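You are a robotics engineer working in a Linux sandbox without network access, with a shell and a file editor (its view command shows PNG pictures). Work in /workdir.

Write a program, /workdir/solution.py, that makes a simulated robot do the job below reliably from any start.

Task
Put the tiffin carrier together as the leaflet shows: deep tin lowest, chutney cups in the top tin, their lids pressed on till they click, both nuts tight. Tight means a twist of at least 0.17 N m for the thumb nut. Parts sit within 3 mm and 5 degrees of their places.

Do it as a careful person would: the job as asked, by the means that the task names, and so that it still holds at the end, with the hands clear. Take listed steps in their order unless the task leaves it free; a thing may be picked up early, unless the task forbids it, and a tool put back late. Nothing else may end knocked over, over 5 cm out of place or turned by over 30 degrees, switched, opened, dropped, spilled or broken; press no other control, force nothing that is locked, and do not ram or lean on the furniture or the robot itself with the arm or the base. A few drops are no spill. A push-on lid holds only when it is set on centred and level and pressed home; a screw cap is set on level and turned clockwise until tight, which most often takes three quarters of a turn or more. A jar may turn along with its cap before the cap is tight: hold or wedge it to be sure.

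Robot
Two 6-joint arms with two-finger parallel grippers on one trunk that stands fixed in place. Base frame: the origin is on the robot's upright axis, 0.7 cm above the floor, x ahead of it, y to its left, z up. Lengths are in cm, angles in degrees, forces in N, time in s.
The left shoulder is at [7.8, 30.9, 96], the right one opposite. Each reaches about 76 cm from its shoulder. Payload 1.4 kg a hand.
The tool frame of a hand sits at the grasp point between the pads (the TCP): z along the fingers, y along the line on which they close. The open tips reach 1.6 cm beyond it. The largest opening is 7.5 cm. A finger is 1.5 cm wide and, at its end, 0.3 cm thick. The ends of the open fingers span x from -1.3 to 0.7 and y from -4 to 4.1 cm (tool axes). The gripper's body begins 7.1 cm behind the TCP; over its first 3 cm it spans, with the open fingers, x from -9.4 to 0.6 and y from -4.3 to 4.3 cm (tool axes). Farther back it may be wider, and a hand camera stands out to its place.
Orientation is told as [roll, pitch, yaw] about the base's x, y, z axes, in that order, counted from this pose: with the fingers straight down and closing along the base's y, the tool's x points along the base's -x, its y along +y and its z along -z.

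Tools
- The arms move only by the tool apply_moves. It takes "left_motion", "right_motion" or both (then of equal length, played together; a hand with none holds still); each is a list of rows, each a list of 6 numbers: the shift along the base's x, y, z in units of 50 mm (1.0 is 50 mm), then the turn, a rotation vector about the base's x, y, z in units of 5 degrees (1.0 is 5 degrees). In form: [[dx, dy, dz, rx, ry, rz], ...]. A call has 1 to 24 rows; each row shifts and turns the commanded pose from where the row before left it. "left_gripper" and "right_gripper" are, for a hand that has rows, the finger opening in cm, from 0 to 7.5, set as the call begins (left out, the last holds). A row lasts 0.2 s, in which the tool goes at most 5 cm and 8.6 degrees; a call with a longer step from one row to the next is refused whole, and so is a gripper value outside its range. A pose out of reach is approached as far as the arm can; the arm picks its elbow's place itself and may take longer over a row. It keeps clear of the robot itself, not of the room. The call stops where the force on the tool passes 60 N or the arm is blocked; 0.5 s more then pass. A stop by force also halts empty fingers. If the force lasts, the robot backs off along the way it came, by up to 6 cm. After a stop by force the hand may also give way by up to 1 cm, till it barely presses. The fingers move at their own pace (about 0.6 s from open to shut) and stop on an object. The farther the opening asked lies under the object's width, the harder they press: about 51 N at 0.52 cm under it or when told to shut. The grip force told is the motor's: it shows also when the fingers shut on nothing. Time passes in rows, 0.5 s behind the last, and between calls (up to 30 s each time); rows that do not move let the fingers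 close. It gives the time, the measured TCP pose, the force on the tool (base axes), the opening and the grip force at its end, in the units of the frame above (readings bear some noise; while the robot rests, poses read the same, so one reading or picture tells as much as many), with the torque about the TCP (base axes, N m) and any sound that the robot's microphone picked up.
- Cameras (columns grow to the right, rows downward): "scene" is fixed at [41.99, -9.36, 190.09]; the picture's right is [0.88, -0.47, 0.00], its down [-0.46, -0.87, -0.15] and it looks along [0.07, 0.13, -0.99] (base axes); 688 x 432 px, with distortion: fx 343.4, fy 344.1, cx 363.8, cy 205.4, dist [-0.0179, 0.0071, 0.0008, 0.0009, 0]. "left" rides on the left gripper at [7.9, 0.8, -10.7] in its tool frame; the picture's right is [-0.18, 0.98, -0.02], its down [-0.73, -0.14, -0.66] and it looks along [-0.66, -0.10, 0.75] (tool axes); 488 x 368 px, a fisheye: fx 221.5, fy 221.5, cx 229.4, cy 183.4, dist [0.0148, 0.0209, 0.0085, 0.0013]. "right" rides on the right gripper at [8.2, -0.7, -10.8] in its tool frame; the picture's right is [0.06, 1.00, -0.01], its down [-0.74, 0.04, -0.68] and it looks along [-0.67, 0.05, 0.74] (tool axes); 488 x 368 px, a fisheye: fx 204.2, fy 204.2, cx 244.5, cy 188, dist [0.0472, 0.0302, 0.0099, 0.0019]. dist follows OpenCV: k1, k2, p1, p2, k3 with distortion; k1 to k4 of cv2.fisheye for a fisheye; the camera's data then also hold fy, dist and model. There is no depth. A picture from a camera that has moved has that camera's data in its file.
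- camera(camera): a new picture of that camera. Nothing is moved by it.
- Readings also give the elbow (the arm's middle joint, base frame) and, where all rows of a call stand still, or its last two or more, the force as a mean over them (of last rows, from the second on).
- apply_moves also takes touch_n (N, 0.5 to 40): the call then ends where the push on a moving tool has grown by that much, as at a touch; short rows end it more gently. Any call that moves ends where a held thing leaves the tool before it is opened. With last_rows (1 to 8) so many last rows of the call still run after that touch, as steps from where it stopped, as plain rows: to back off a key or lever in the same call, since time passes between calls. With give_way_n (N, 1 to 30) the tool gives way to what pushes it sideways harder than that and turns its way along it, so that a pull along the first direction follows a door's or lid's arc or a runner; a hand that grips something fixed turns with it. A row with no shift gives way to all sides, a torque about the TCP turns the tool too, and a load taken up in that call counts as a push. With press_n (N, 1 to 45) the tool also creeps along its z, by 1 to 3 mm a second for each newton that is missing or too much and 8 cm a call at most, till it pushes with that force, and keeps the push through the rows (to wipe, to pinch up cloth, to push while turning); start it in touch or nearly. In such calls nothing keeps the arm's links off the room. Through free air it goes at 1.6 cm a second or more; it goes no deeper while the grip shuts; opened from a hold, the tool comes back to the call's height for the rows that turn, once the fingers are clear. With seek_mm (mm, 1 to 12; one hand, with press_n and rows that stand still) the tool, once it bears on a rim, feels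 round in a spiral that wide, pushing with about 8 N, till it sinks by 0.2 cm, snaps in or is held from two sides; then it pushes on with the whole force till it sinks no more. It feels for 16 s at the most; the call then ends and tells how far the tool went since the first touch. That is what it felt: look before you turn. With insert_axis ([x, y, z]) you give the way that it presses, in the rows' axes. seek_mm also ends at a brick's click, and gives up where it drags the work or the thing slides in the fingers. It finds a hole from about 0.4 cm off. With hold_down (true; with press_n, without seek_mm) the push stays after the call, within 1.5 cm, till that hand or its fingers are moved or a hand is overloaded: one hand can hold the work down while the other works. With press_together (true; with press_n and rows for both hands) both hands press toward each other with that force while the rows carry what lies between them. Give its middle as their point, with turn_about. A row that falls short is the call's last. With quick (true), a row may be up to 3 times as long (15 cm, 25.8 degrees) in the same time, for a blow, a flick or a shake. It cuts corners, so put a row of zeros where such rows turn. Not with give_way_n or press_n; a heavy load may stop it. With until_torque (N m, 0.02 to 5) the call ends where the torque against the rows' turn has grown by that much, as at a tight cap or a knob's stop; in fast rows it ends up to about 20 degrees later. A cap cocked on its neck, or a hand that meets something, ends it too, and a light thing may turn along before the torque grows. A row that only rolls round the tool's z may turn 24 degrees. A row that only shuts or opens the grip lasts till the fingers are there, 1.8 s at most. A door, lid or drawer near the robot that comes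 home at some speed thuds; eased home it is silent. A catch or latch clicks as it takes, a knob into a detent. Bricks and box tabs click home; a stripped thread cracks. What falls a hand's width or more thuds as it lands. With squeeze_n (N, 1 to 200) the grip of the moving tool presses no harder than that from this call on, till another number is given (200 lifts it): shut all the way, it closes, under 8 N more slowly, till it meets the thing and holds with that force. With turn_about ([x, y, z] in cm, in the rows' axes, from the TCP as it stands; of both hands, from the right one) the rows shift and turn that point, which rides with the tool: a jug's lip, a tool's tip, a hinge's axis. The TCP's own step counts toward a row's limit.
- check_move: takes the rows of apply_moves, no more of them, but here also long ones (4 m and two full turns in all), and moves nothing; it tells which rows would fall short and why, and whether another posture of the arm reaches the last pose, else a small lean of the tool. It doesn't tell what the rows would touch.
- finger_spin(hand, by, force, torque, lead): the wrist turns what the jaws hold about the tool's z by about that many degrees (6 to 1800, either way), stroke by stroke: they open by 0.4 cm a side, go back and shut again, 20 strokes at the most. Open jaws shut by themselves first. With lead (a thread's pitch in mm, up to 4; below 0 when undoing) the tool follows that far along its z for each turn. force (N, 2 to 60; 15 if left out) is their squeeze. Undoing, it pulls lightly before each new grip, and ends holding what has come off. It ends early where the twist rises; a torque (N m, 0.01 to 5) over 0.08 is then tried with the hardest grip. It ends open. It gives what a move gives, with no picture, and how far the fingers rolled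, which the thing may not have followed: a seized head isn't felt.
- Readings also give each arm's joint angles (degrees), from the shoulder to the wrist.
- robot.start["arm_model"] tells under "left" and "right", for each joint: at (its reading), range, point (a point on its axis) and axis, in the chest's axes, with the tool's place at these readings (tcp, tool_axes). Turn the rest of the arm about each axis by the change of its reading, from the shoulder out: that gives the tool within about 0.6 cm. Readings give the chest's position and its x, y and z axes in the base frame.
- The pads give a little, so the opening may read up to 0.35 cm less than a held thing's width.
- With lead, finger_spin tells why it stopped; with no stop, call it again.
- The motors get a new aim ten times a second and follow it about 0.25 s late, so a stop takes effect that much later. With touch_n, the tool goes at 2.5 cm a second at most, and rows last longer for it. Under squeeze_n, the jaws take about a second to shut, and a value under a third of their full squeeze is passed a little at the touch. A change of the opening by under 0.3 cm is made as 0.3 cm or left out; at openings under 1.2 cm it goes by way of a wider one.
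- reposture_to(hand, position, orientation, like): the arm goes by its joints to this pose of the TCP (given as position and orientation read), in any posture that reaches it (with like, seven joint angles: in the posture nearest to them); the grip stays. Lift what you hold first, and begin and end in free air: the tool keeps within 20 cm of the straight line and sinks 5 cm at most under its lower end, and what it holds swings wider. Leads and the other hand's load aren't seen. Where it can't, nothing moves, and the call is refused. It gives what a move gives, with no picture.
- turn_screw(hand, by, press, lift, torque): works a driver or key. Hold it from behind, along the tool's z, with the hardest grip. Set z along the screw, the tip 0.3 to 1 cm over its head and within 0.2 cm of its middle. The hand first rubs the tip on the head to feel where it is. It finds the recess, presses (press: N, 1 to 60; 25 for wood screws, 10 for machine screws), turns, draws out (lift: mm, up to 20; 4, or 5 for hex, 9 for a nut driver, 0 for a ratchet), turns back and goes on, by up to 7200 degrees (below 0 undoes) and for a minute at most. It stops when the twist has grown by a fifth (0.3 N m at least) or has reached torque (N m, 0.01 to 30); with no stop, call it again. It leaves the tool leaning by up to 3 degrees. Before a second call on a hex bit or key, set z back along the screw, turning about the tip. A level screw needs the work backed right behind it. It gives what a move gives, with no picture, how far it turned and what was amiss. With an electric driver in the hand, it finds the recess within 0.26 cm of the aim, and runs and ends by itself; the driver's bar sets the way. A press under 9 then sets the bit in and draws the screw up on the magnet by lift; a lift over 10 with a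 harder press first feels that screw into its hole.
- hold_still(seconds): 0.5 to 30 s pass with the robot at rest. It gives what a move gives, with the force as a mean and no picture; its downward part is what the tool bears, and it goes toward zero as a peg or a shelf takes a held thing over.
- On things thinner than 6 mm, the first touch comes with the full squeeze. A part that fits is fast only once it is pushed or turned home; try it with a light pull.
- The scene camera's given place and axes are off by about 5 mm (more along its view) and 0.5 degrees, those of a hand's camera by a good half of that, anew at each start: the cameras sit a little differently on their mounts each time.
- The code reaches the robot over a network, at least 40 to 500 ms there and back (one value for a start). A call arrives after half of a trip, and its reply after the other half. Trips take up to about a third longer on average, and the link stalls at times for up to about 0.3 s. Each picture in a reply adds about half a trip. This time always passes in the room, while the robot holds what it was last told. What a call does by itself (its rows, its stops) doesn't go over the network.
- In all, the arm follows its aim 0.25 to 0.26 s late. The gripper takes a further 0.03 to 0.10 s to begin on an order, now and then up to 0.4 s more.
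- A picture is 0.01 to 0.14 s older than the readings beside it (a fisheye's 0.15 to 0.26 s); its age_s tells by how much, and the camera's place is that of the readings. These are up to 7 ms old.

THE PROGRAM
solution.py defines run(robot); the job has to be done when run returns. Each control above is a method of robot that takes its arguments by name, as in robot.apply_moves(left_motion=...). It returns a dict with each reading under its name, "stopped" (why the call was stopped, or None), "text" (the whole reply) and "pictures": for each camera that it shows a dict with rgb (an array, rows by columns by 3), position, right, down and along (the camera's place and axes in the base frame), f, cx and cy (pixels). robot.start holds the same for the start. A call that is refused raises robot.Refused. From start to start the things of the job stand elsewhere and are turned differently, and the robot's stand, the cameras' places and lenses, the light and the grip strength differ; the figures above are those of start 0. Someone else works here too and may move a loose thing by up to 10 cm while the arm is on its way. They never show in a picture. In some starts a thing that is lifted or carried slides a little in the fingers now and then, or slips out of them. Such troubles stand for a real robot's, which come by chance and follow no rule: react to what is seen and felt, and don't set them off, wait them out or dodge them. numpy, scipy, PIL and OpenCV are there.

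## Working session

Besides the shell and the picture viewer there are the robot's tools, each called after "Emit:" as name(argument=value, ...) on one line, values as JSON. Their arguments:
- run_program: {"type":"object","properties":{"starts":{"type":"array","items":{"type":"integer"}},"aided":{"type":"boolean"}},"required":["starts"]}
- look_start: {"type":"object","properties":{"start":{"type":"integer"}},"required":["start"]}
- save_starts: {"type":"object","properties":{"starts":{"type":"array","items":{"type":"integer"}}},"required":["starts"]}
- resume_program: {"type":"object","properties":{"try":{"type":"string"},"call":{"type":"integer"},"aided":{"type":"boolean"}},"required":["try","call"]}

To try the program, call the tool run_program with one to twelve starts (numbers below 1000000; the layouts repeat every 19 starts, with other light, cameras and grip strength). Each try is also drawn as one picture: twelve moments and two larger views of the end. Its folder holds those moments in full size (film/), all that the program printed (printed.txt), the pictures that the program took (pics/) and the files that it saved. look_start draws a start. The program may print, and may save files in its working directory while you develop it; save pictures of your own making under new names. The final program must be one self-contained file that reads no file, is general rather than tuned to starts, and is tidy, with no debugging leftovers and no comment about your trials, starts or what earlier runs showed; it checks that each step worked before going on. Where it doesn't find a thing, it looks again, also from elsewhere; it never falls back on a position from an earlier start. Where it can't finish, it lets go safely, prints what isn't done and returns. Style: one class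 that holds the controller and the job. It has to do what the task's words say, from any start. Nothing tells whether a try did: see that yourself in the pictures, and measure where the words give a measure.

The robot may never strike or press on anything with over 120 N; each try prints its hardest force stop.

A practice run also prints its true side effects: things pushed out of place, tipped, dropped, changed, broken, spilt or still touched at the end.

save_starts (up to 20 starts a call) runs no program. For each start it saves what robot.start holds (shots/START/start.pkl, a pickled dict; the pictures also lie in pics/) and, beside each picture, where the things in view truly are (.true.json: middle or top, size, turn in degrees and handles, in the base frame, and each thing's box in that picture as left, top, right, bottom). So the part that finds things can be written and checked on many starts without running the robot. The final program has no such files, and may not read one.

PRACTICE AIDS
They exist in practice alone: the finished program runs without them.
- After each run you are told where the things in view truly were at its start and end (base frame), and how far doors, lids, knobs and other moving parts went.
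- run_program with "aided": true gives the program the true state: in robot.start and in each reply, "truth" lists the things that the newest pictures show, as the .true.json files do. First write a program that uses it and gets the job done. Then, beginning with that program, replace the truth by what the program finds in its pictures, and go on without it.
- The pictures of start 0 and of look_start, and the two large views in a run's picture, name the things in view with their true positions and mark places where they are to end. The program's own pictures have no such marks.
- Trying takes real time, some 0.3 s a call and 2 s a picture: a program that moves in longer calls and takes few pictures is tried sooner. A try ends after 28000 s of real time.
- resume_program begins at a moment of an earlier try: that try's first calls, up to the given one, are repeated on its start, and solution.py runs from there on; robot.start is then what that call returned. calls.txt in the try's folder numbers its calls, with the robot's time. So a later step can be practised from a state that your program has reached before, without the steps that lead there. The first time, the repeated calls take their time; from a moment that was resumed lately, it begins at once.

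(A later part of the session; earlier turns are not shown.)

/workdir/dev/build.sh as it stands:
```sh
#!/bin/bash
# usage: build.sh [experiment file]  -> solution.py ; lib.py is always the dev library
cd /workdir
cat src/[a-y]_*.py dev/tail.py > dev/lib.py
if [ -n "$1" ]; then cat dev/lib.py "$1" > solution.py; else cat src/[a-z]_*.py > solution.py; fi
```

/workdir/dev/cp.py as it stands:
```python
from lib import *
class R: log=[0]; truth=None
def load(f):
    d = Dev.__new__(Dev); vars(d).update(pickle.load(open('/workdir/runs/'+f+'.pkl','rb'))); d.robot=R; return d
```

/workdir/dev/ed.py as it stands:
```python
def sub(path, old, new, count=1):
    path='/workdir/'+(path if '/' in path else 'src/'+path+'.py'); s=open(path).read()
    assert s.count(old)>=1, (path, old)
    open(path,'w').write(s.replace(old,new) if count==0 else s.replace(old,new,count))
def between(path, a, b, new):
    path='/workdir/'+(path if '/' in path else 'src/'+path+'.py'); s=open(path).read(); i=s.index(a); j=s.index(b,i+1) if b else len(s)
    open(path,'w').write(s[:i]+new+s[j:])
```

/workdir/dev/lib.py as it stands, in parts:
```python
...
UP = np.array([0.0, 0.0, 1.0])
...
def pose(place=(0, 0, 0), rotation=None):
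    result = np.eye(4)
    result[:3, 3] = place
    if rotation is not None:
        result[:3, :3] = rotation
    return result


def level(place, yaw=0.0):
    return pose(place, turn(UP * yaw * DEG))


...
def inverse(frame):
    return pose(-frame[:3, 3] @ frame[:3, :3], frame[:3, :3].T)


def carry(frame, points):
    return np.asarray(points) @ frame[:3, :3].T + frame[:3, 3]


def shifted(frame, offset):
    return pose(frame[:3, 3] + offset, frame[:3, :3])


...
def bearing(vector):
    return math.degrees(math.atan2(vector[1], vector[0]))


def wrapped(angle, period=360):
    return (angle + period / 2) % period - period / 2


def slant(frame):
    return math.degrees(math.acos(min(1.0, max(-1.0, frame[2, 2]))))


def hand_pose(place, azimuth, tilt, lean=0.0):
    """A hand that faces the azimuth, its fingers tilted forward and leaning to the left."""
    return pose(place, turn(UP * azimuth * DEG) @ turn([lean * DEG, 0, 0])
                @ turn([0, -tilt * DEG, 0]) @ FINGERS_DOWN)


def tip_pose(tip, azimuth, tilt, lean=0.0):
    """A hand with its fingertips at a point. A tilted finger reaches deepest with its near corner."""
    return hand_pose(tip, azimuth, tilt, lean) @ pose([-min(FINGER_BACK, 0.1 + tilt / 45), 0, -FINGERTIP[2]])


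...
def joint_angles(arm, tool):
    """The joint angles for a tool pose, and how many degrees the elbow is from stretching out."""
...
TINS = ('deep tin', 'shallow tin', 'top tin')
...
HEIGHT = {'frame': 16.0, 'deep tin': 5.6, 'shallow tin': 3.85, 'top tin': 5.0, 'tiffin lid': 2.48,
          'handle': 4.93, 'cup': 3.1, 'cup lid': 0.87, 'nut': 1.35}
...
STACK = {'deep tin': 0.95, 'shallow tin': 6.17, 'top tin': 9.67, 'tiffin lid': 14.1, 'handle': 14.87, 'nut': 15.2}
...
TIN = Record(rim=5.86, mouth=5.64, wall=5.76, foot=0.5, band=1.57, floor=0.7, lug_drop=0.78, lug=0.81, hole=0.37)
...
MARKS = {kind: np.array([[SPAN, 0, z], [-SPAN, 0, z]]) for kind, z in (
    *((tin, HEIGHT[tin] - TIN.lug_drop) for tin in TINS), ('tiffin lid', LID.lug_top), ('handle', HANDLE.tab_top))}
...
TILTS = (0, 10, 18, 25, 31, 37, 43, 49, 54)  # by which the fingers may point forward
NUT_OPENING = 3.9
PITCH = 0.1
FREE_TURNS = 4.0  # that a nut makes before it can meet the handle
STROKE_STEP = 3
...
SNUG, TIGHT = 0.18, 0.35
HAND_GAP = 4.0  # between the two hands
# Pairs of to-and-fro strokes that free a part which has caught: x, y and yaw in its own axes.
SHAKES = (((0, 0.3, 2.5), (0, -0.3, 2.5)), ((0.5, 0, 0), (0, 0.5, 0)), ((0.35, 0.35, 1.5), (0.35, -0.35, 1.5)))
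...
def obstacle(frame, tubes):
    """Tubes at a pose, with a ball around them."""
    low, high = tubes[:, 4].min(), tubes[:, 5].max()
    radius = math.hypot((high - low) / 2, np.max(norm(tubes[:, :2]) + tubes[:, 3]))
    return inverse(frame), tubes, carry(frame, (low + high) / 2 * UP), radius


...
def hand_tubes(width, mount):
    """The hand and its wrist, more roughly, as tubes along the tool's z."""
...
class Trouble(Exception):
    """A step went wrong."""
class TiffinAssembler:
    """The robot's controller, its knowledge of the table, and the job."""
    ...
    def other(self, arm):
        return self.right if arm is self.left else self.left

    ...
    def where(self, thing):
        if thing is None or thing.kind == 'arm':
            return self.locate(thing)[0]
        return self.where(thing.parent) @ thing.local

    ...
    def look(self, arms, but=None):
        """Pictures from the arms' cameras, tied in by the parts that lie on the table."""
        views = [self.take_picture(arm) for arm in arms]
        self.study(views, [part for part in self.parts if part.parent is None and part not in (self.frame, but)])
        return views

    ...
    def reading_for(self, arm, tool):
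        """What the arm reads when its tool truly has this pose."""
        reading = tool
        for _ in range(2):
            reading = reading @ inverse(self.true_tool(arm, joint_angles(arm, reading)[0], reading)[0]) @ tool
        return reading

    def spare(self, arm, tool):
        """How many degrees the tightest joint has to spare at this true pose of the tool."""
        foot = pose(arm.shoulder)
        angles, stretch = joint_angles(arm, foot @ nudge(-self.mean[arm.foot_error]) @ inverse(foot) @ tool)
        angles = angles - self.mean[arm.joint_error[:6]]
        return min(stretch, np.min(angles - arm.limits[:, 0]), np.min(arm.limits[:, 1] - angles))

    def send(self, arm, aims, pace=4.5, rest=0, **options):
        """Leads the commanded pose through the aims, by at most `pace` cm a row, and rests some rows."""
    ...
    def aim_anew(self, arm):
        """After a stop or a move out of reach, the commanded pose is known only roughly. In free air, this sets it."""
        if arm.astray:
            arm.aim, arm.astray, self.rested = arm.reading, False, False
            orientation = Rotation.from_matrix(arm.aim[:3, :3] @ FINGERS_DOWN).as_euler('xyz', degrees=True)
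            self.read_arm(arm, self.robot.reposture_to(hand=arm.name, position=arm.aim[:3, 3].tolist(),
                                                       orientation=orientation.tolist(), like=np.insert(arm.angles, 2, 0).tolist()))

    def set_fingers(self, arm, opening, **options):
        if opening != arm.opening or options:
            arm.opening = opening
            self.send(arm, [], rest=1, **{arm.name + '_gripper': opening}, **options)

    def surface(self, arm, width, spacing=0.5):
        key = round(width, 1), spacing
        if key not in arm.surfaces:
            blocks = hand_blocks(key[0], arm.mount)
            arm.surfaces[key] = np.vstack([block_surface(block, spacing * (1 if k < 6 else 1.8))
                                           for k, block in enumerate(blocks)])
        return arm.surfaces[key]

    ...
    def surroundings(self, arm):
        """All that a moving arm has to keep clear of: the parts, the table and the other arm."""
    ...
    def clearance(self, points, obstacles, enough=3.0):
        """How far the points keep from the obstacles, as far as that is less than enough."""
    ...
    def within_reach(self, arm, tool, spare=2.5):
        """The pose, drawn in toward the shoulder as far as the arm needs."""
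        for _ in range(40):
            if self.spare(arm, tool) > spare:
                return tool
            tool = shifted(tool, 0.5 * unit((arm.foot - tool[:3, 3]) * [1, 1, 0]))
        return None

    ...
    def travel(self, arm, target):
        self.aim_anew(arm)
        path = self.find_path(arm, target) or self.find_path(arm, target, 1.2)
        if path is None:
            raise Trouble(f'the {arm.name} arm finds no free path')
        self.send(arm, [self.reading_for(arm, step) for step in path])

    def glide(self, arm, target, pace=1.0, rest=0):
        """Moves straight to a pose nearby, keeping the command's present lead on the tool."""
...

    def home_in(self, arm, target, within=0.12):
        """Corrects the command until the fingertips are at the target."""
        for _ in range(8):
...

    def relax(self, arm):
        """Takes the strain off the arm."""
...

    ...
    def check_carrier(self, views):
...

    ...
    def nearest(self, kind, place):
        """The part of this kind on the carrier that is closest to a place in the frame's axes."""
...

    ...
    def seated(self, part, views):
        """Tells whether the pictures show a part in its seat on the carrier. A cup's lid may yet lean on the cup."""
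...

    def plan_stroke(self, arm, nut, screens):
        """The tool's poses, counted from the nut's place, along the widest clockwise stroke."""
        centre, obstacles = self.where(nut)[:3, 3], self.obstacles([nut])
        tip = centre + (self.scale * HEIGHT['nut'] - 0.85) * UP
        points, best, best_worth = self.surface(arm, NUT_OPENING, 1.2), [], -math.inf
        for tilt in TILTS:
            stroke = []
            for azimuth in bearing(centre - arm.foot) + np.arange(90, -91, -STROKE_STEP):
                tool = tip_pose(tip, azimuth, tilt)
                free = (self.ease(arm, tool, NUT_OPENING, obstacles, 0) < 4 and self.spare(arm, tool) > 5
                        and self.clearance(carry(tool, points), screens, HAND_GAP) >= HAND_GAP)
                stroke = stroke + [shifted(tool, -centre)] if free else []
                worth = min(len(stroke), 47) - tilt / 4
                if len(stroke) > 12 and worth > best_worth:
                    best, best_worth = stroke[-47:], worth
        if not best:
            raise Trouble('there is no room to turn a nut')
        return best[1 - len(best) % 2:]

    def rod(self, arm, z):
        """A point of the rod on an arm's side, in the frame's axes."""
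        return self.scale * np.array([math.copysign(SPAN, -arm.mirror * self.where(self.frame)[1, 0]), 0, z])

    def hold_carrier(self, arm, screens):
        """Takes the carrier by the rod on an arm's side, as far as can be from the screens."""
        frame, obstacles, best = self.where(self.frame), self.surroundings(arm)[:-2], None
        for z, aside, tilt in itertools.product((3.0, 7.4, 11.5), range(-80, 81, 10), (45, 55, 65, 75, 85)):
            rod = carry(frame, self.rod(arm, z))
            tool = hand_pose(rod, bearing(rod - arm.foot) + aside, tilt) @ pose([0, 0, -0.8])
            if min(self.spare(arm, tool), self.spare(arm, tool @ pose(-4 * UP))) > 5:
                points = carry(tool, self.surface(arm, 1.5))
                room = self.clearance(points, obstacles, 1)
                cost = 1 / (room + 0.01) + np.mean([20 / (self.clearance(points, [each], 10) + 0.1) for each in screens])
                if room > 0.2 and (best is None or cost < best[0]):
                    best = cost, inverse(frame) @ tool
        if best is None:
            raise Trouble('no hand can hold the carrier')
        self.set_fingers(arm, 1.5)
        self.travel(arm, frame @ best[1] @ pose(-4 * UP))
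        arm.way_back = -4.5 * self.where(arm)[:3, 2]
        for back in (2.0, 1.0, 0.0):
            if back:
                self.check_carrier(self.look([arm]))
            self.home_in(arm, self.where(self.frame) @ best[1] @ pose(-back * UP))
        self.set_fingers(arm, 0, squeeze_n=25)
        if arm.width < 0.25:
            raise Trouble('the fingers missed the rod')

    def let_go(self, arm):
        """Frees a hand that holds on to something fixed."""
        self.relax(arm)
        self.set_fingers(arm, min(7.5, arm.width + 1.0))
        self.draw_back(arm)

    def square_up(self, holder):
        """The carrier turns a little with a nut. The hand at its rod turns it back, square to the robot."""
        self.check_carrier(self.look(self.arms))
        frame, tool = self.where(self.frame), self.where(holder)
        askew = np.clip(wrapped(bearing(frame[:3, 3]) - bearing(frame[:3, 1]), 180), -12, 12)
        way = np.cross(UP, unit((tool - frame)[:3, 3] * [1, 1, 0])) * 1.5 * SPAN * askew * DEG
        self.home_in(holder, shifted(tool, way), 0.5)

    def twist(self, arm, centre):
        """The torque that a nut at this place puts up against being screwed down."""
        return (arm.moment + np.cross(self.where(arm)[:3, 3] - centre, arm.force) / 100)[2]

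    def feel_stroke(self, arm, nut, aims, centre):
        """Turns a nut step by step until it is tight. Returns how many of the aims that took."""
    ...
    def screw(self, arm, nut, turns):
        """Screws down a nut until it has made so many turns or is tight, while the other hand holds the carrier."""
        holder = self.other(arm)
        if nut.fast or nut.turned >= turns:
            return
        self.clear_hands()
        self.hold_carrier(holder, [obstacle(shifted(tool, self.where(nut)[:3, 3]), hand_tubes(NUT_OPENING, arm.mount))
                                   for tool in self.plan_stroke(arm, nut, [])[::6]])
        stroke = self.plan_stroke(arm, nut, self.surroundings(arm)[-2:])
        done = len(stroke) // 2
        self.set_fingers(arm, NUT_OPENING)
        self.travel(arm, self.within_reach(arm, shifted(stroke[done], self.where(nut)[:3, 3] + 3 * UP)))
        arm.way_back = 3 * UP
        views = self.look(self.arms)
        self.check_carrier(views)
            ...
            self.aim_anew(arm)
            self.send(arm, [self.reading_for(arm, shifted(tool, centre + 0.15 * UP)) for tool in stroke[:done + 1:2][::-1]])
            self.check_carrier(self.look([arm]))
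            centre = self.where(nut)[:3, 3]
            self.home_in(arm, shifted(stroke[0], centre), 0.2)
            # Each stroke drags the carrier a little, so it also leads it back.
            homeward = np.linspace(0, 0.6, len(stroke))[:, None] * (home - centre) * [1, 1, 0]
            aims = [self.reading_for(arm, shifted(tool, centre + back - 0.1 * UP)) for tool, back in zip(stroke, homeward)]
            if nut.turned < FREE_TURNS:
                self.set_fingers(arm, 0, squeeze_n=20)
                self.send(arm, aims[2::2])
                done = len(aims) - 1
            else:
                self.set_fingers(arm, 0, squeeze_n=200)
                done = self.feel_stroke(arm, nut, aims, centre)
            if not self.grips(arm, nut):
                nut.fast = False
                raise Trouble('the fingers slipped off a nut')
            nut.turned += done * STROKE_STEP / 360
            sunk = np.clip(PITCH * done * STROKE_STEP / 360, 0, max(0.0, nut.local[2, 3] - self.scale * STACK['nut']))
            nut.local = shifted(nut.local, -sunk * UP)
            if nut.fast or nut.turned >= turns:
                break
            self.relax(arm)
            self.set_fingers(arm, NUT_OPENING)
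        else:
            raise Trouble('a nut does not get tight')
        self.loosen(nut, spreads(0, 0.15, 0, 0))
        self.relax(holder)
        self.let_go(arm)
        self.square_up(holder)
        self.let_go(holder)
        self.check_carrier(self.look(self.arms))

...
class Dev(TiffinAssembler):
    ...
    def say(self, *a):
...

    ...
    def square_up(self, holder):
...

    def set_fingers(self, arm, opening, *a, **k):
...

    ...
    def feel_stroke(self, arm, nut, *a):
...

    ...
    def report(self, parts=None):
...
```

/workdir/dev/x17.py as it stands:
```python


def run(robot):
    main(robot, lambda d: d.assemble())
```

```bash
cd /workdir/dev; cat > e.py <<'E'
from ed import *
between('j_screw','    def plan_stroke','    def rod(','''    def plan_stroke(self, arm, nut, screens):
        """The tool's poses along the widest clockwise stroke, in the frame's axes and counted from the nut."""
        centre, obstacles = self.where(nut)[:3, 3], self.obstacles([nut])
        tip = centre + (self.scale * HEIGHT['nut'] - 0.85) * UP
        points, best, best_worth = self.surface(arm, NUT_OPENING), [], -math.inf
        shanks = points[points[:, 2] < 0]  # these must not brush the handle, which would jump off the other rod
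        for tilt in TILTS:
            stroke = []
            for azimuth in bearing(centre - arm.foot) + np.arange(90, -91, -STROKE_STEP):
                tool = tip_pose(tip, azimuth, tilt)
                free = (self.spare(arm, tool) > 5 and self.clearance(carry(tool, shanks), obstacles, HANDLE_GAP) >= HANDLE_GAP
                        and self.clearance(carry(tool, points[::4]), screens, HAND_GAP) >= HAND_GAP)
                stroke = stroke + [inverse(self.nut_axes(nut)) @ tool] if free else []
                worth = min(len(stroke), 47) - tilt / 4
                if len(stroke) > 12 and worth > best_worth:
                    best, best_worth = stroke[-47:], worth
        if not best:
            raise Trouble('there is no room to turn a nut')
        return best[1 - len(best) % 2:]

    def nut_axes(self, nut):
        return self.where(self.frame) @ pose(nut.local[:3, 3])

''')
between('j_screw','    def hold_carrier','    def let_go','''    def plan_hold(self, arm, screens):
        """The tool's pose, in the frame's axes, at a tin's lug on the arm's side and far from the screens."""
        frame, obstacles, best = self.where(self.frame), self.surroundings(arm)[:-2], None
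        for tin, aside, tilt in itertools.product(TINS[:2], range(-24, 25, 6), (50, 57, 65, 75)):
            lug = carry(frame, self.rod(arm, STACK[tin] + MARKS[tin][0, 2] - 0.1))
            tool = hand_pose(lug, bearing(frame[:3, 3] - lug) + aside, tilt) @ pose([0.15, 0, -0.95])
            if min(self.spare(arm, tool), self.spare(arm, tool @ pose(-4 * UP))) > 5:
                points = carry(tool, self.surface(arm, LUG_OPENING))
                room = self.clearance(points, obstacles, 1)
                cost = (aside / 12) ** 2 + 0.3 / (room + 0.01) + np.mean([20 / (self.clearance(points, [each], 10) + 0.1)
                                                                          for each in screens])
                if room > 0.03 and (best is None or cost < best[0]):
                    best = cost, inverse(frame) @ tool
        if best is None:
            raise Trouble('no hand can hold the carrier')
        return best[1]

    def hold_carrier(self, arm, screens):
        """Takes the carrier by a lug, and turns it square to the robot."""
        hold = self.plan_hold(arm, screens)
        self.set_fingers(arm, LUG_OPENING)
        self.travel(arm, self.where(self.frame) @ hold @ pose(-4 * UP))
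        arm.way_back = -4.5 * self.where(arm)[:3, 2]
        for back in (2.2, 1.0, 0.0):
            if back:
                self.check_carrier(self.look([arm]))
            self.home_in(arm, self.where(self.frame) @ hold @ pose(-back * UP))
        self.set_fingers(arm, 0, squeeze_n=200)
        if abs(arm.width - 2 * TIN.lug) > 0.45:
            raise Trouble('the fingers missed the lug')
        frame = self.where(self.frame)
        askew = wrapped(bearing(frame[:3, 3]) - bearing(frame[:3, 1]), 180)
        if abs(askew) > 6:
            self.glide(arm, frame @ level([0, 0, 0], askew) @ inverse(frame) @ self.where(arm), 0.3)
            self.relax(arm)
            self.frame.local = self.frame.local @ level([0, 0, 0], 0.7 * askew)
        self.check_carrier(self.look([arm]))

''')
between('j_screw','    def square_up','    def twist','')
between('j_screw','        self.hold_carrier(holder, [','            if nut.turned < FREE_TURNS','''        self.hold_carrier(holder, [obstacle(self.nut_axes(nut) @ tool, hand_tubes(NUT_OPENING, arm.mount))
                                   for tool in self.plan_stroke(arm, nut, [])[::6]])
        stroke = self.plan_stroke(arm, nut, self.surroundings(arm)[-2:])
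        done = len(stroke) // 2
        self.set_fingers(arm, NUT_OPENING)
        self.travel(arm, self.within_reach(arm, shifted(self.nut_axes(nut) @ stroke[done], 3 * UP)))
        arm.way_back = 3 * UP
        views = self.look(self.arms)
        self.check_carrier(views)
        if not self.seated(nut, views):
            raise Trouble('a nut is off its rod')
        axes = home = self.nut_axes(nut)
        for height in (1.2, 0):
            self.home_in(arm, shifted(axes @ stroke[done], height * UP), 0.2)
        for _ in range(60):
            self.aim_anew(arm)
            self.send(arm, [self.reading_for(arm, shifted(axes @ tool, 0.15 * UP)) for tool in stroke[:done + 1:2][::-1]])
            self.check_carrier(self.look([arm]))
            axes = self.nut_axes(nut)
            self.home_in(arm, axes @ stroke[0], 0.2)
            # Each stroke drags the carrier a little, so it also leads it back.
            homeward = np.linspace(0, 0.6, len(stroke))[:, None] * (home - axes)[:3, 3] * [1, 1, 0]
            aims = [self.reading_for(arm, shifted(axes @ tool, back - 0.1 * UP)) for tool, back in zip(stroke, homeward)]
''')
sub('j_screw','self.feel_stroke(arm, nut, aims, centre)','self.feel_stroke(arm, nut, aims, axes[:3, 3])')
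sub('j_screw','''        self.square_up(holder)
''','')
sub('b_shapes','NUT_OPENING = 3.9\n','NUT_OPENING, LUG_OPENING = 3.7, 2.6\n')
sub('b_shapes','HAND_GAP = 4.0  # between the two hands\n','HAND_GAP, HANDLE_GAP = 4.0, 1.0  # that the hand at a nut keeps from the other hand and from the handle\n')
between('dev/tail.py','    def square_up','    def set_fingers','''    def hold_carrier(self, arm, screens):
        TiffinAssembler.hold_carrier(self, arm, screens); self.say('  held', arm.name, 'tilt %.0f z %.1f' % (180 - slant(self.where(arm)), self.where(arm)[2, 3] - self.table)); self.report([self.frame])

    def plan_stroke(self, arm, nut, screens):
        r = TiffinAssembler.plan_stroke(self, arm, nut, screens); self.say('  plan stroke', 3 * len(r) - 3, 'tilt %.0f' % (180 - slant(r[0]))); return r

''')
E
python e.py; bash build.sh dev/x17.py; cat > t61.py <<'E'
from cp import *
import lib
for run in ('030_start65','030_start63','030_start57','030_start70','030_start68','029_start39'):
    d=load(run+'/cp_15'); self=d; print(run,d.where(d.frame)[:3,3],round(bearing(d.where(d.frame)[:3,0])),round(d.scale,3))
    for arm in d.arms:
        nut=d.nearest('nut',d.rod(arm,0)); holder=d.other(arm); t=time.time()
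        for g in (0.5,0.8,1.0):
            lib.HANDLE_GAP=g; s=TiffinAssembler.plan_stroke(d,arm,nut,[]); print('  ',g,3*len(s)-3,'t%.0f'%(180-slant(s[0])),end='')
        h=d.plan_hold(holder,[obstacle(d.nut_axes(nut)@tool,hand_tubes(NUT_OPENING,arm.mount)) for tool in s[::6]])
        keep=holder.angles,holder.reading; holder.reading=d.reading_for(holder,d.where(d.frame)@h); holder.angles=joint_angles(holder,holder.reading)[0]
        s=TiffinAssembler.plan_stroke(d,arm,nut,d.surroundings(arm)[-2:]); holder.angles,holder.reading=keep
        print(' | hold tilt %.0f z %.1f az %.0f'%(180-slant(h),h[2,3],wrapped(bearing(h[:3,2]),180)),'->',3*len(s)-3,'t%.0f'%(180-slant(s[0])),'%.1fs'%(time.time()-t))
E
OMP_NUM_THREADS=1 python t61.py
```

```text
030_start65 [44.13 -0.2  72.76] 91 0.989
   0.5 126 t37   0.8 120 t49   1.0 102 t54 | hold tilt 57 z 6.0 az 0 -> 102 t54 3.6s
   0.5 120 t31   0.8 108 t43   1.0 102 t54 | hold tilt 75 z 9.1 az -0 -> 102 t54 3.4s
030_start63 [46.31  6.94 72.79] 95 0.961
   0.5 120 t37   0.8 102 t54   1.0 90 t54 | hold tilt 75 z 8.9 az 0 -> 90 t54 3.6s
   0.5 120 t31   0.8 114 t43   1.0 108 t49 | hold tilt 65 z 9.0 az -0 -> 108 t49 2.6s
030_start57 [50.9  -3.49 73.22] 84 1.012
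   0.5 102 t43   0.8 96 t54   1.0 90 t54 | hold tilt 57 z 9.6 az 0 -> 90 t54 2.0s
   0.5 114 t31   0.8 108 t43   1.0 102 t54 | hold tilt 65 z 6.0 az -0 -> 102 t54 3.2s
030_start70 [43.69 -0.84 73.54] 86 0.97
   0.5 114 t37   0.8 102 t54   1.0 84 t54 | hold tilt 65 z 9.1 az 0 -> 84 t54 3.4s
   0.5 132 t25   0.8 120 t37   1.0 114 t43 | hold tilt 65 z 9.1 az -0 -> 114 t43 3.5s
030_start68 [48.71 -1.7  73.54] 84 1.007
   0.5 102 t31   0.8 96 t43   1.0 96 t54 | hold tilt 57 z 9.6 az 0 -> 96 t54 2.6s
   0.5 120 t31   0.8 114 t49   1.0 108 t54 | hold tilt 75 z 9.3 az -0 -> 108 t54 3.0s
029_start39 [ 50.46 -10.84  73.44] 80 1.0
   0.5 102 t54   0.8 90 t54   1.0 84 t54 | hold tilt 57 z 9.5 az -0 -> 84 t54 1.4s
   0.5 114 t37   0.8 102 t49   1.0 90 t54 | hold tilt 75 z 9.2 az 0 -> 90 t54 3.6s
```

```bash
cd /workdir && wc -l src/*.py && cat src/h_handle.py
```

```text
   191 src/a_math.py
   266 src/b_shapes.py
   176 src/c_vision.py
   352 src/d_estimate.py
   248 src/e_motion.py
    58 src/f_grasp.py
   205 src/g_survey.py
   275 src/h_handle.py
    47 src/i_press.py
   142 src/j_screw.py
    99 src/k_job.py
     4 src/z_run.py
  2063 total
    # ------------------------------------------------------------ picking up and putting down

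    def rest_level(self, part):
        """Takes a part on even ground to be level if it seems nearly so; one at a board's edge may lean."""
        place = self.where(part)
        even = np.ptp(self.ground(arc(place[:3, 3], RADIUS[part.kind] + 0.4, 0.5)[0])) == 0
        if slant(place) < (2.5 if RADIUS[part.kind] > 5 else 16 * even):
            self.loosen(part, spreads(0, 0, slant(place), 0))
            self.assume(part, None, level(place[:3, 3], bearing(place[:3, 0])), spreads(9, 9, 0.3, 90))

    def sight(self, part, arm):
        """Tells whether a part is under the hand, and finds its pose there."""
        return self.follow(part, self.look([arm], but=part), STIRRED if RADIUS[part.kind] > 5 else TUMBLED)

    def approach(self, part, plan):
        """Brings a hand over a part. Tells whether the plan still holds for what it sees there."""
        place = self.where(part)
        self.park(self.other(plan.arm))
        self.set_fingers(plan.arm, plan.grasp.opening)
        self.travel(plan.arm, shifted(place @ plan.grasp.tool, 6 * way_out(place @ plan.grasp.tool)))
        if not self.sight(part, plan.arm):
            self.find_again(part, plan.arm)
            return False
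        return norm(gap(place, self.where(part)) * [1, 1, 1, 8, 8, 8]) < 1.2

    def pick(self, part, plan):
        """Takes up the part under the hand, and finds how it sits in the fingers. Tells whether it was still there."""
        arm = plan.arm

        def sink(height, within):
            tool = self.where(part) @ plan.grasp.tool
            arm.way_back = 4 * way_out(tool)
            return self.lower(arm, shifted(tool, height * way_out(tool)), 0, [FINGERTIP], within, way=way_out(tool))

        sink(3, 0.5)
        if self.sight(part, arm) is False:
            self.draw_back(arm)
            self.find_again(part, arm)
            return False
        self.rest_level(part)
        if sink(1.2, 0.25) < -0.45 or sink(0, 0.15) < -0.45:
            raise Trouble(f'the fingers do not get down around the {part.kind}')
        self.set_fingers(arm, 0, squeeze_n=GRIPS[part.kind][1])
        if not self.grips(arm, part):
            raise Trouble(f'the fingers missed the {part.kind}')
        self.attach(part, arm)
        arm.load, arm.way_back, part.seat, part.askew = part, 4 * UP, None, False
        self.draw_back(arm)
        self.loosen(part, spreads(0.07, 0.07, 2, 3) * [1, 3, 1, 1, 1, 1], inverse(part.local) @ pose(UP))
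        self.follow(part, self.look([arm]), TUMBLED)
        return True

    def grips(self, arm, part):
        width = GRIPS[part.kind][0]
        return abs(arm.width - width * self.scale) < min(0.75 * width, 0.25 + 0.1 * width)

    def check_load(self, arm, views):
        if not self.grips(arm, arm.load) or self.follow(arm.load, views, TUMBLED) is False:
            raise Trouble(f'the {arm.load.kind} has slipped in the {arm.name} hand')

    def holding_pose(self, arm, place, above=0.0):
        """The tool's pose that puts the load at or above a place."""
        return shifted(place @ inverse(arm.load.local), above * UP)

    def choose_goal(self, arm, goals, rise, caution=0.1):
        """The goal that suits the load best as it now sits in the fingers."""
        obstacles = self.obstacles([arm.load])
        costs = [self.ease(arm, self.holding_pose(arm, goal), arm.width + RELEASE, obstacles, rise, caution) for goal in goals]
        return goals[np.argmin(costs)] if min(costs) < math.inf else None

    def release(self, arm, parent):
        """Lets go of the load where it rests, and draws the fingers up from it."""
        part = arm.load
        self.relax(arm)
        self.attach(part, parent)
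        arm.load, arm.way_back = None, 3.5 * way_out(self.where(arm))
        self.loosen(part, spreads(0.12, 0.25, 1.5, 1))
        self.set_fingers(arm, max(1.3, arm.width + RELEASE))
        self.draw_back(arm)

    def evenness(self):
        """How far each cell is from a board's edge."""
        flat = (np.abs(self.wood) > 0.4) & (cv2.morphologyEx(np.sign(self.wood), cv2.MORPH_GRADIENT, np.ones((3, 3))) == 0)
        return CELL * cv2.distanceTransform(flat.astype(np.uint8), cv2.DIST_L2, 5)

    def free_places(self, part, wanted, shun=()):
        """Even spots with room for a part, those closest to all the wanted points first."""
        radius, carrier = RADIUS[part.kind], self.where(self.frame)[:3, 3]
        free = (self.evenness() > min(5.0, radius + 0.7)) & (self.inland > radius + 2) & (self.inland < 38 - radius)
        free &= norm((GRID - carrier)[..., :2]) < 48
        for other in self.parts:
            if other.parent is None and other is not part:
                free &= norm((GRID - self.where(other)[:3, 3])[..., :2]) > min(6.5, radius) + RADIUS[other.kind] + 1.5
        for centre in shun:
            free &= norm((GRID - centre)[..., :2]) > radius + 13
        cost, places = np.max([norm((GRID - point)[..., :2]) for point in wanted], 0), []
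        while free.any() and len(places) < 40:
            spot = GRID[free][cost[free].argmin()]
            places.append(spot + self.ground(spot) * UP)
            free &= norm(GRID - spot) > 3
        return places

    def put_aside(self, arm, wanted, shun=()):
        """Puts the load down on a free spot."""
        for place in self.free_places(arm.load, wanted, shun):
            goal = self.choose_goal(arm, all_round(place), 4, 1.0)
            if goal is not None:
                return self.set_down(arm, goal)
        raise Trouble(f'there is no room to put the {arm.load.kind} down')

    def set_down(self, arm, place):
        """Puts the load on the table or on a board."""
        part = arm.load
        self.travel(arm, self.holding_pose(arm, place, 4))
        self.check_load(arm, self.look([arm]))
        self.lower(arm, self.holding_pose(arm, place), 1.5, [part.local[:3, 3]], 0.3)
        self.release(arm, None)
        self.sight(part, arm)

    def plan_stopover(self, part, goals, rise):
        """A plan that takes a part to a spot from which some hand can take it to one of the goals."""
        plans = []
        for place in self.free_places(part, [arm.foot for arm in self.arms]):
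            onward = RADIUS[part.kind] > 5 or self.choose_grasp(part, level(place), goals, rise)
            plan = onward and self.choose_grasp(part, self.where(part), all_round(place), 4)
            onward = plan and self.choose_grasp(part, plan.goal, goals, rise)
            if onward:
                plan.cost += onward.cost
                plans.append(plan)
            if len(plans) == 3:
                break
        return min(plans, key=lambda plan: plan.cost, default=None)

    def fetch(self, parts, seats, rise):
        """Gets one of the parts into a hand that can take it to one of the seats, by way of the table
        if no single grasp will do. Returns that arm and that seat."""
        for _ in range(8):
            goals = [self.where(self.frame) @ seat for seat in seats]
            for part in parts:
                self.rest_level(part)
            plans = [self.choose_grasp(part, self.where(part), goals, rise) for part in parts]
            direct = any(plans)
            if not direct:
                plans = [self.plan_stopover(part, goals, rise) for part in parts]
            if not any(plans):
                raise Trouble(f'no hand can take the {parts[0].kind} to its place')
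            plan = min(filter(None, plans), key=lambda plan: plan.cost)
            if self.approach(plan.part, plan) and self.pick(plan.part, plan):
                goal = self.choose_goal(plan.arm, goals if direct else all_round(plan.goal[:3, 3]), rise if direct else 4)
                if goal is None:
                    self.put_aside(plan.arm, [self.where(plan.part)[:3, 3]])
                elif direct:
                    return plan.arm, seats[[each is goal for each in goals].index(True)]
                else:
                    self.set_down(plan.arm, plan.goal if RADIUS[plan.part.kind] > 5 else goal)
        raise Trouble(f'the {parts[0].kind} cannot be got hold of')

    def relocate(self, part, choices):
        """Moves a part to the first of the choices that a hand can take it to. Each is a list of poses.
        Tells whether there was one."""
        for _ in range(4):
            self.rest_level(part)
            plan = next(filter(None, (self.choose_grasp(part, self.where(part), goals, 4) for goals in choices)), None)
            if plan and self.approach(part, plan) and self.pick(part, plan):
                self.set_down(plan.arm, plan.goal)
                return True
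        return False

    # ------------------------------------------------------------ fitting parts on

    def check_carrier(self, views):
        for part in self.family(self.frame)[1:]:
            self.loosen(part, np.sqrt(np.maximum(0, PLAY ** 2 - self.covariance[part.ids, part.ids])))
        if not self.follow(self.frame, views, SLID):
            raise Trouble('the carrier is not where it was')

    def check_both(self, arm):
        """Looks at the load and at the carrier with both hands' cameras."""
        views = self.look([arm, self.other(arm)])
        self.check_load(arm, views)
        self.check_carrier(views)

    def nearest(self, kind, place):
        """The part of this kind on the carrier that is closest to a place in the frame's axes."""
        return min((part for part in self.family(self.frame) if part.kind == kind),
                   key=lambda part: norm(part.local[:3, 3] - place))

    def seat_of(self, part):
        """Where a part belongs on the carrier. A cup's lid goes wherever its cup stands."""
        seat = part.seat
        if part.kind == 'cup lid':
            seat = pose(carry(self.nearest('cup', seat[:3, 3]).local, self.scale * CAP.rest * UP), seat[:3, :3])
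        return self.where(self.frame) @ seat

    def seat_error(self, part):
        """How far the part's worst point is from its seat: sideways and upward."""
        marks = self.scale * MARKS[part.kind]
        errors = carry(inverse(self.seat_of(part)) @ self.where(part), marks) - marks
        return norm(errors[:, :2]).max(), errors[:, 2].max()

    def insert(self, arm, entry, hover):
        """Lowers the load to its seat on the carrier, through the opening that it meets `entry` above the seat.
        Wherever it stays caught on the way it is lifted, looked at again and tried anew."""
        part, clicks, watcher = arm.load, self.clicks, self.other(arm)
        threaded = RADIUS[part.kind] > 5

        def above(height, offset=np.eye(4)):
            return self.holding_pose(arm, self.seat_of(part) @ offset, height)

        def spots():
            return carry(part.local, self.scale * MARKS[part.kind])

        self.travel(arm, above(hover))
        catch = entry
        for attempt in range(8):
            if attempt % 3 == 0:
                spot = min(carry(above(entry), spots()), key=lambda spot: norm(spot - watcher.foot))
                self.watch(watcher, spot + (0 if threaded else HEIGHT[part.kind] + 0.7) * UP,
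                           [above(hover), above(entry), above(0)], (0, 45, -45)[attempt // 3])
                self.check_both(arm)
            if catch == entry:
                self.lower(arm, above(entry + 1.1), 0, spots(), 0.2)
                self.check_both(arm)
            offset = level(0.07 * math.sqrt(max(0, attempt - 1)) * heading(137.5 * attempt), (0, 0, 2, -2)[attempt % 4])
            if self.lower(arm, above(catch, offset), min(2.4, catch + 0.15), spots(), 0.07, shakes=SHAKES) > 2.3:
                self.lower(arm, above(0), 0.15, spots(), 0.3, guided=entry, shakes=SHAKES[1:2])
            self.relax(arm)
            views = self.look(self.arms)
            self.check_carrier(views)
            self.follow(part, views, STIRRED if threaded else STIRRED[:2])
            across, up = self.seat_error(part)
            # Far down on the rods, a tin finds the rest of its way by itself.
            if self.clicks > clicks or across < 0.4 + 0.4 * threaded and up < np.clip(entry - 1.6, 0.25 + 0.1 * threaded, 1.2):
                return
            catch = up if across < 0.4 and up < entry - 0.9 else entry
            self.glide(arm, shifted(self.where(arm), (catch + (1.7 if catch == entry else 1.0) - up) * UP), 0.5)
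        raise Trouble(f'the {part.kind} does not go into its place')

    def seated(self, part, views):
        """Tells whether the pictures show a part in its seat on the carrier. A cup's lid may yet lean on the cup."""
        if self.follow(part, views, TUMBLED) is False or self.seat_error(part)[1] < -0.8:
            self.forget(part)
            raise Trouble(f'the {part.kind} is not to be seen on the carrier')
        across, up = self.seat_error(part)
        leeway = 1.6 if part.kind == 'cup lid' else 1.0
        return across < 0.4 and up < 0.35 * leeway and slant(part.local) < 8 * leeway

    def mount(self, kind, seats, entry, hover):
        """Sets a part of this kind into one of the seats, which differ only in their yaw. Returns that part."""
        parts = [part for part in self.kit if part.kind == kind]
        there = [part for part in parts if part.parent is self.frame and norm(part.seat[:3, 3] - seats[0][:3, 3]) < 1.5]
        if there and (there[0].fast or self.seated(there[0], self.look_at(there[0])) and not there[0].askew):
            return there[0]
        arm, seat = self.fetch(there or [part for part in parts if part.parent is None], seats, max(3, hover - 0.7))
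        part, clicks = arm.load, self.clicks
        part.seat = seat
        self.insert(arm, entry, hover)
        self.release(arm, self.frame)
        part.fast = kind == 'cup lid' and self.clicks > clicks
        self.glide(arm, self.within_reach(arm, shifted(self.where(arm), 3 * UP), 0.5), 1.5)
        views = self.look(self.arms)
        self.check_carrier(views)
        if not self.seated(part, views):
            raise Trouble(f'the {kind} does not sit right')
        return part

    def look_at(self, part):
        """A close picture of a part on the carrier."""
        top = carry(self.where(part), HEIGHT[part.kind] * UP)
        arm = min(self.arms, key=lambda arm: norm(top - arm.foot))
        self.clear_hands()
        self.watch(arm, top)
        views = self.look([arm])
        self.check_carrier(views)
        return views
```

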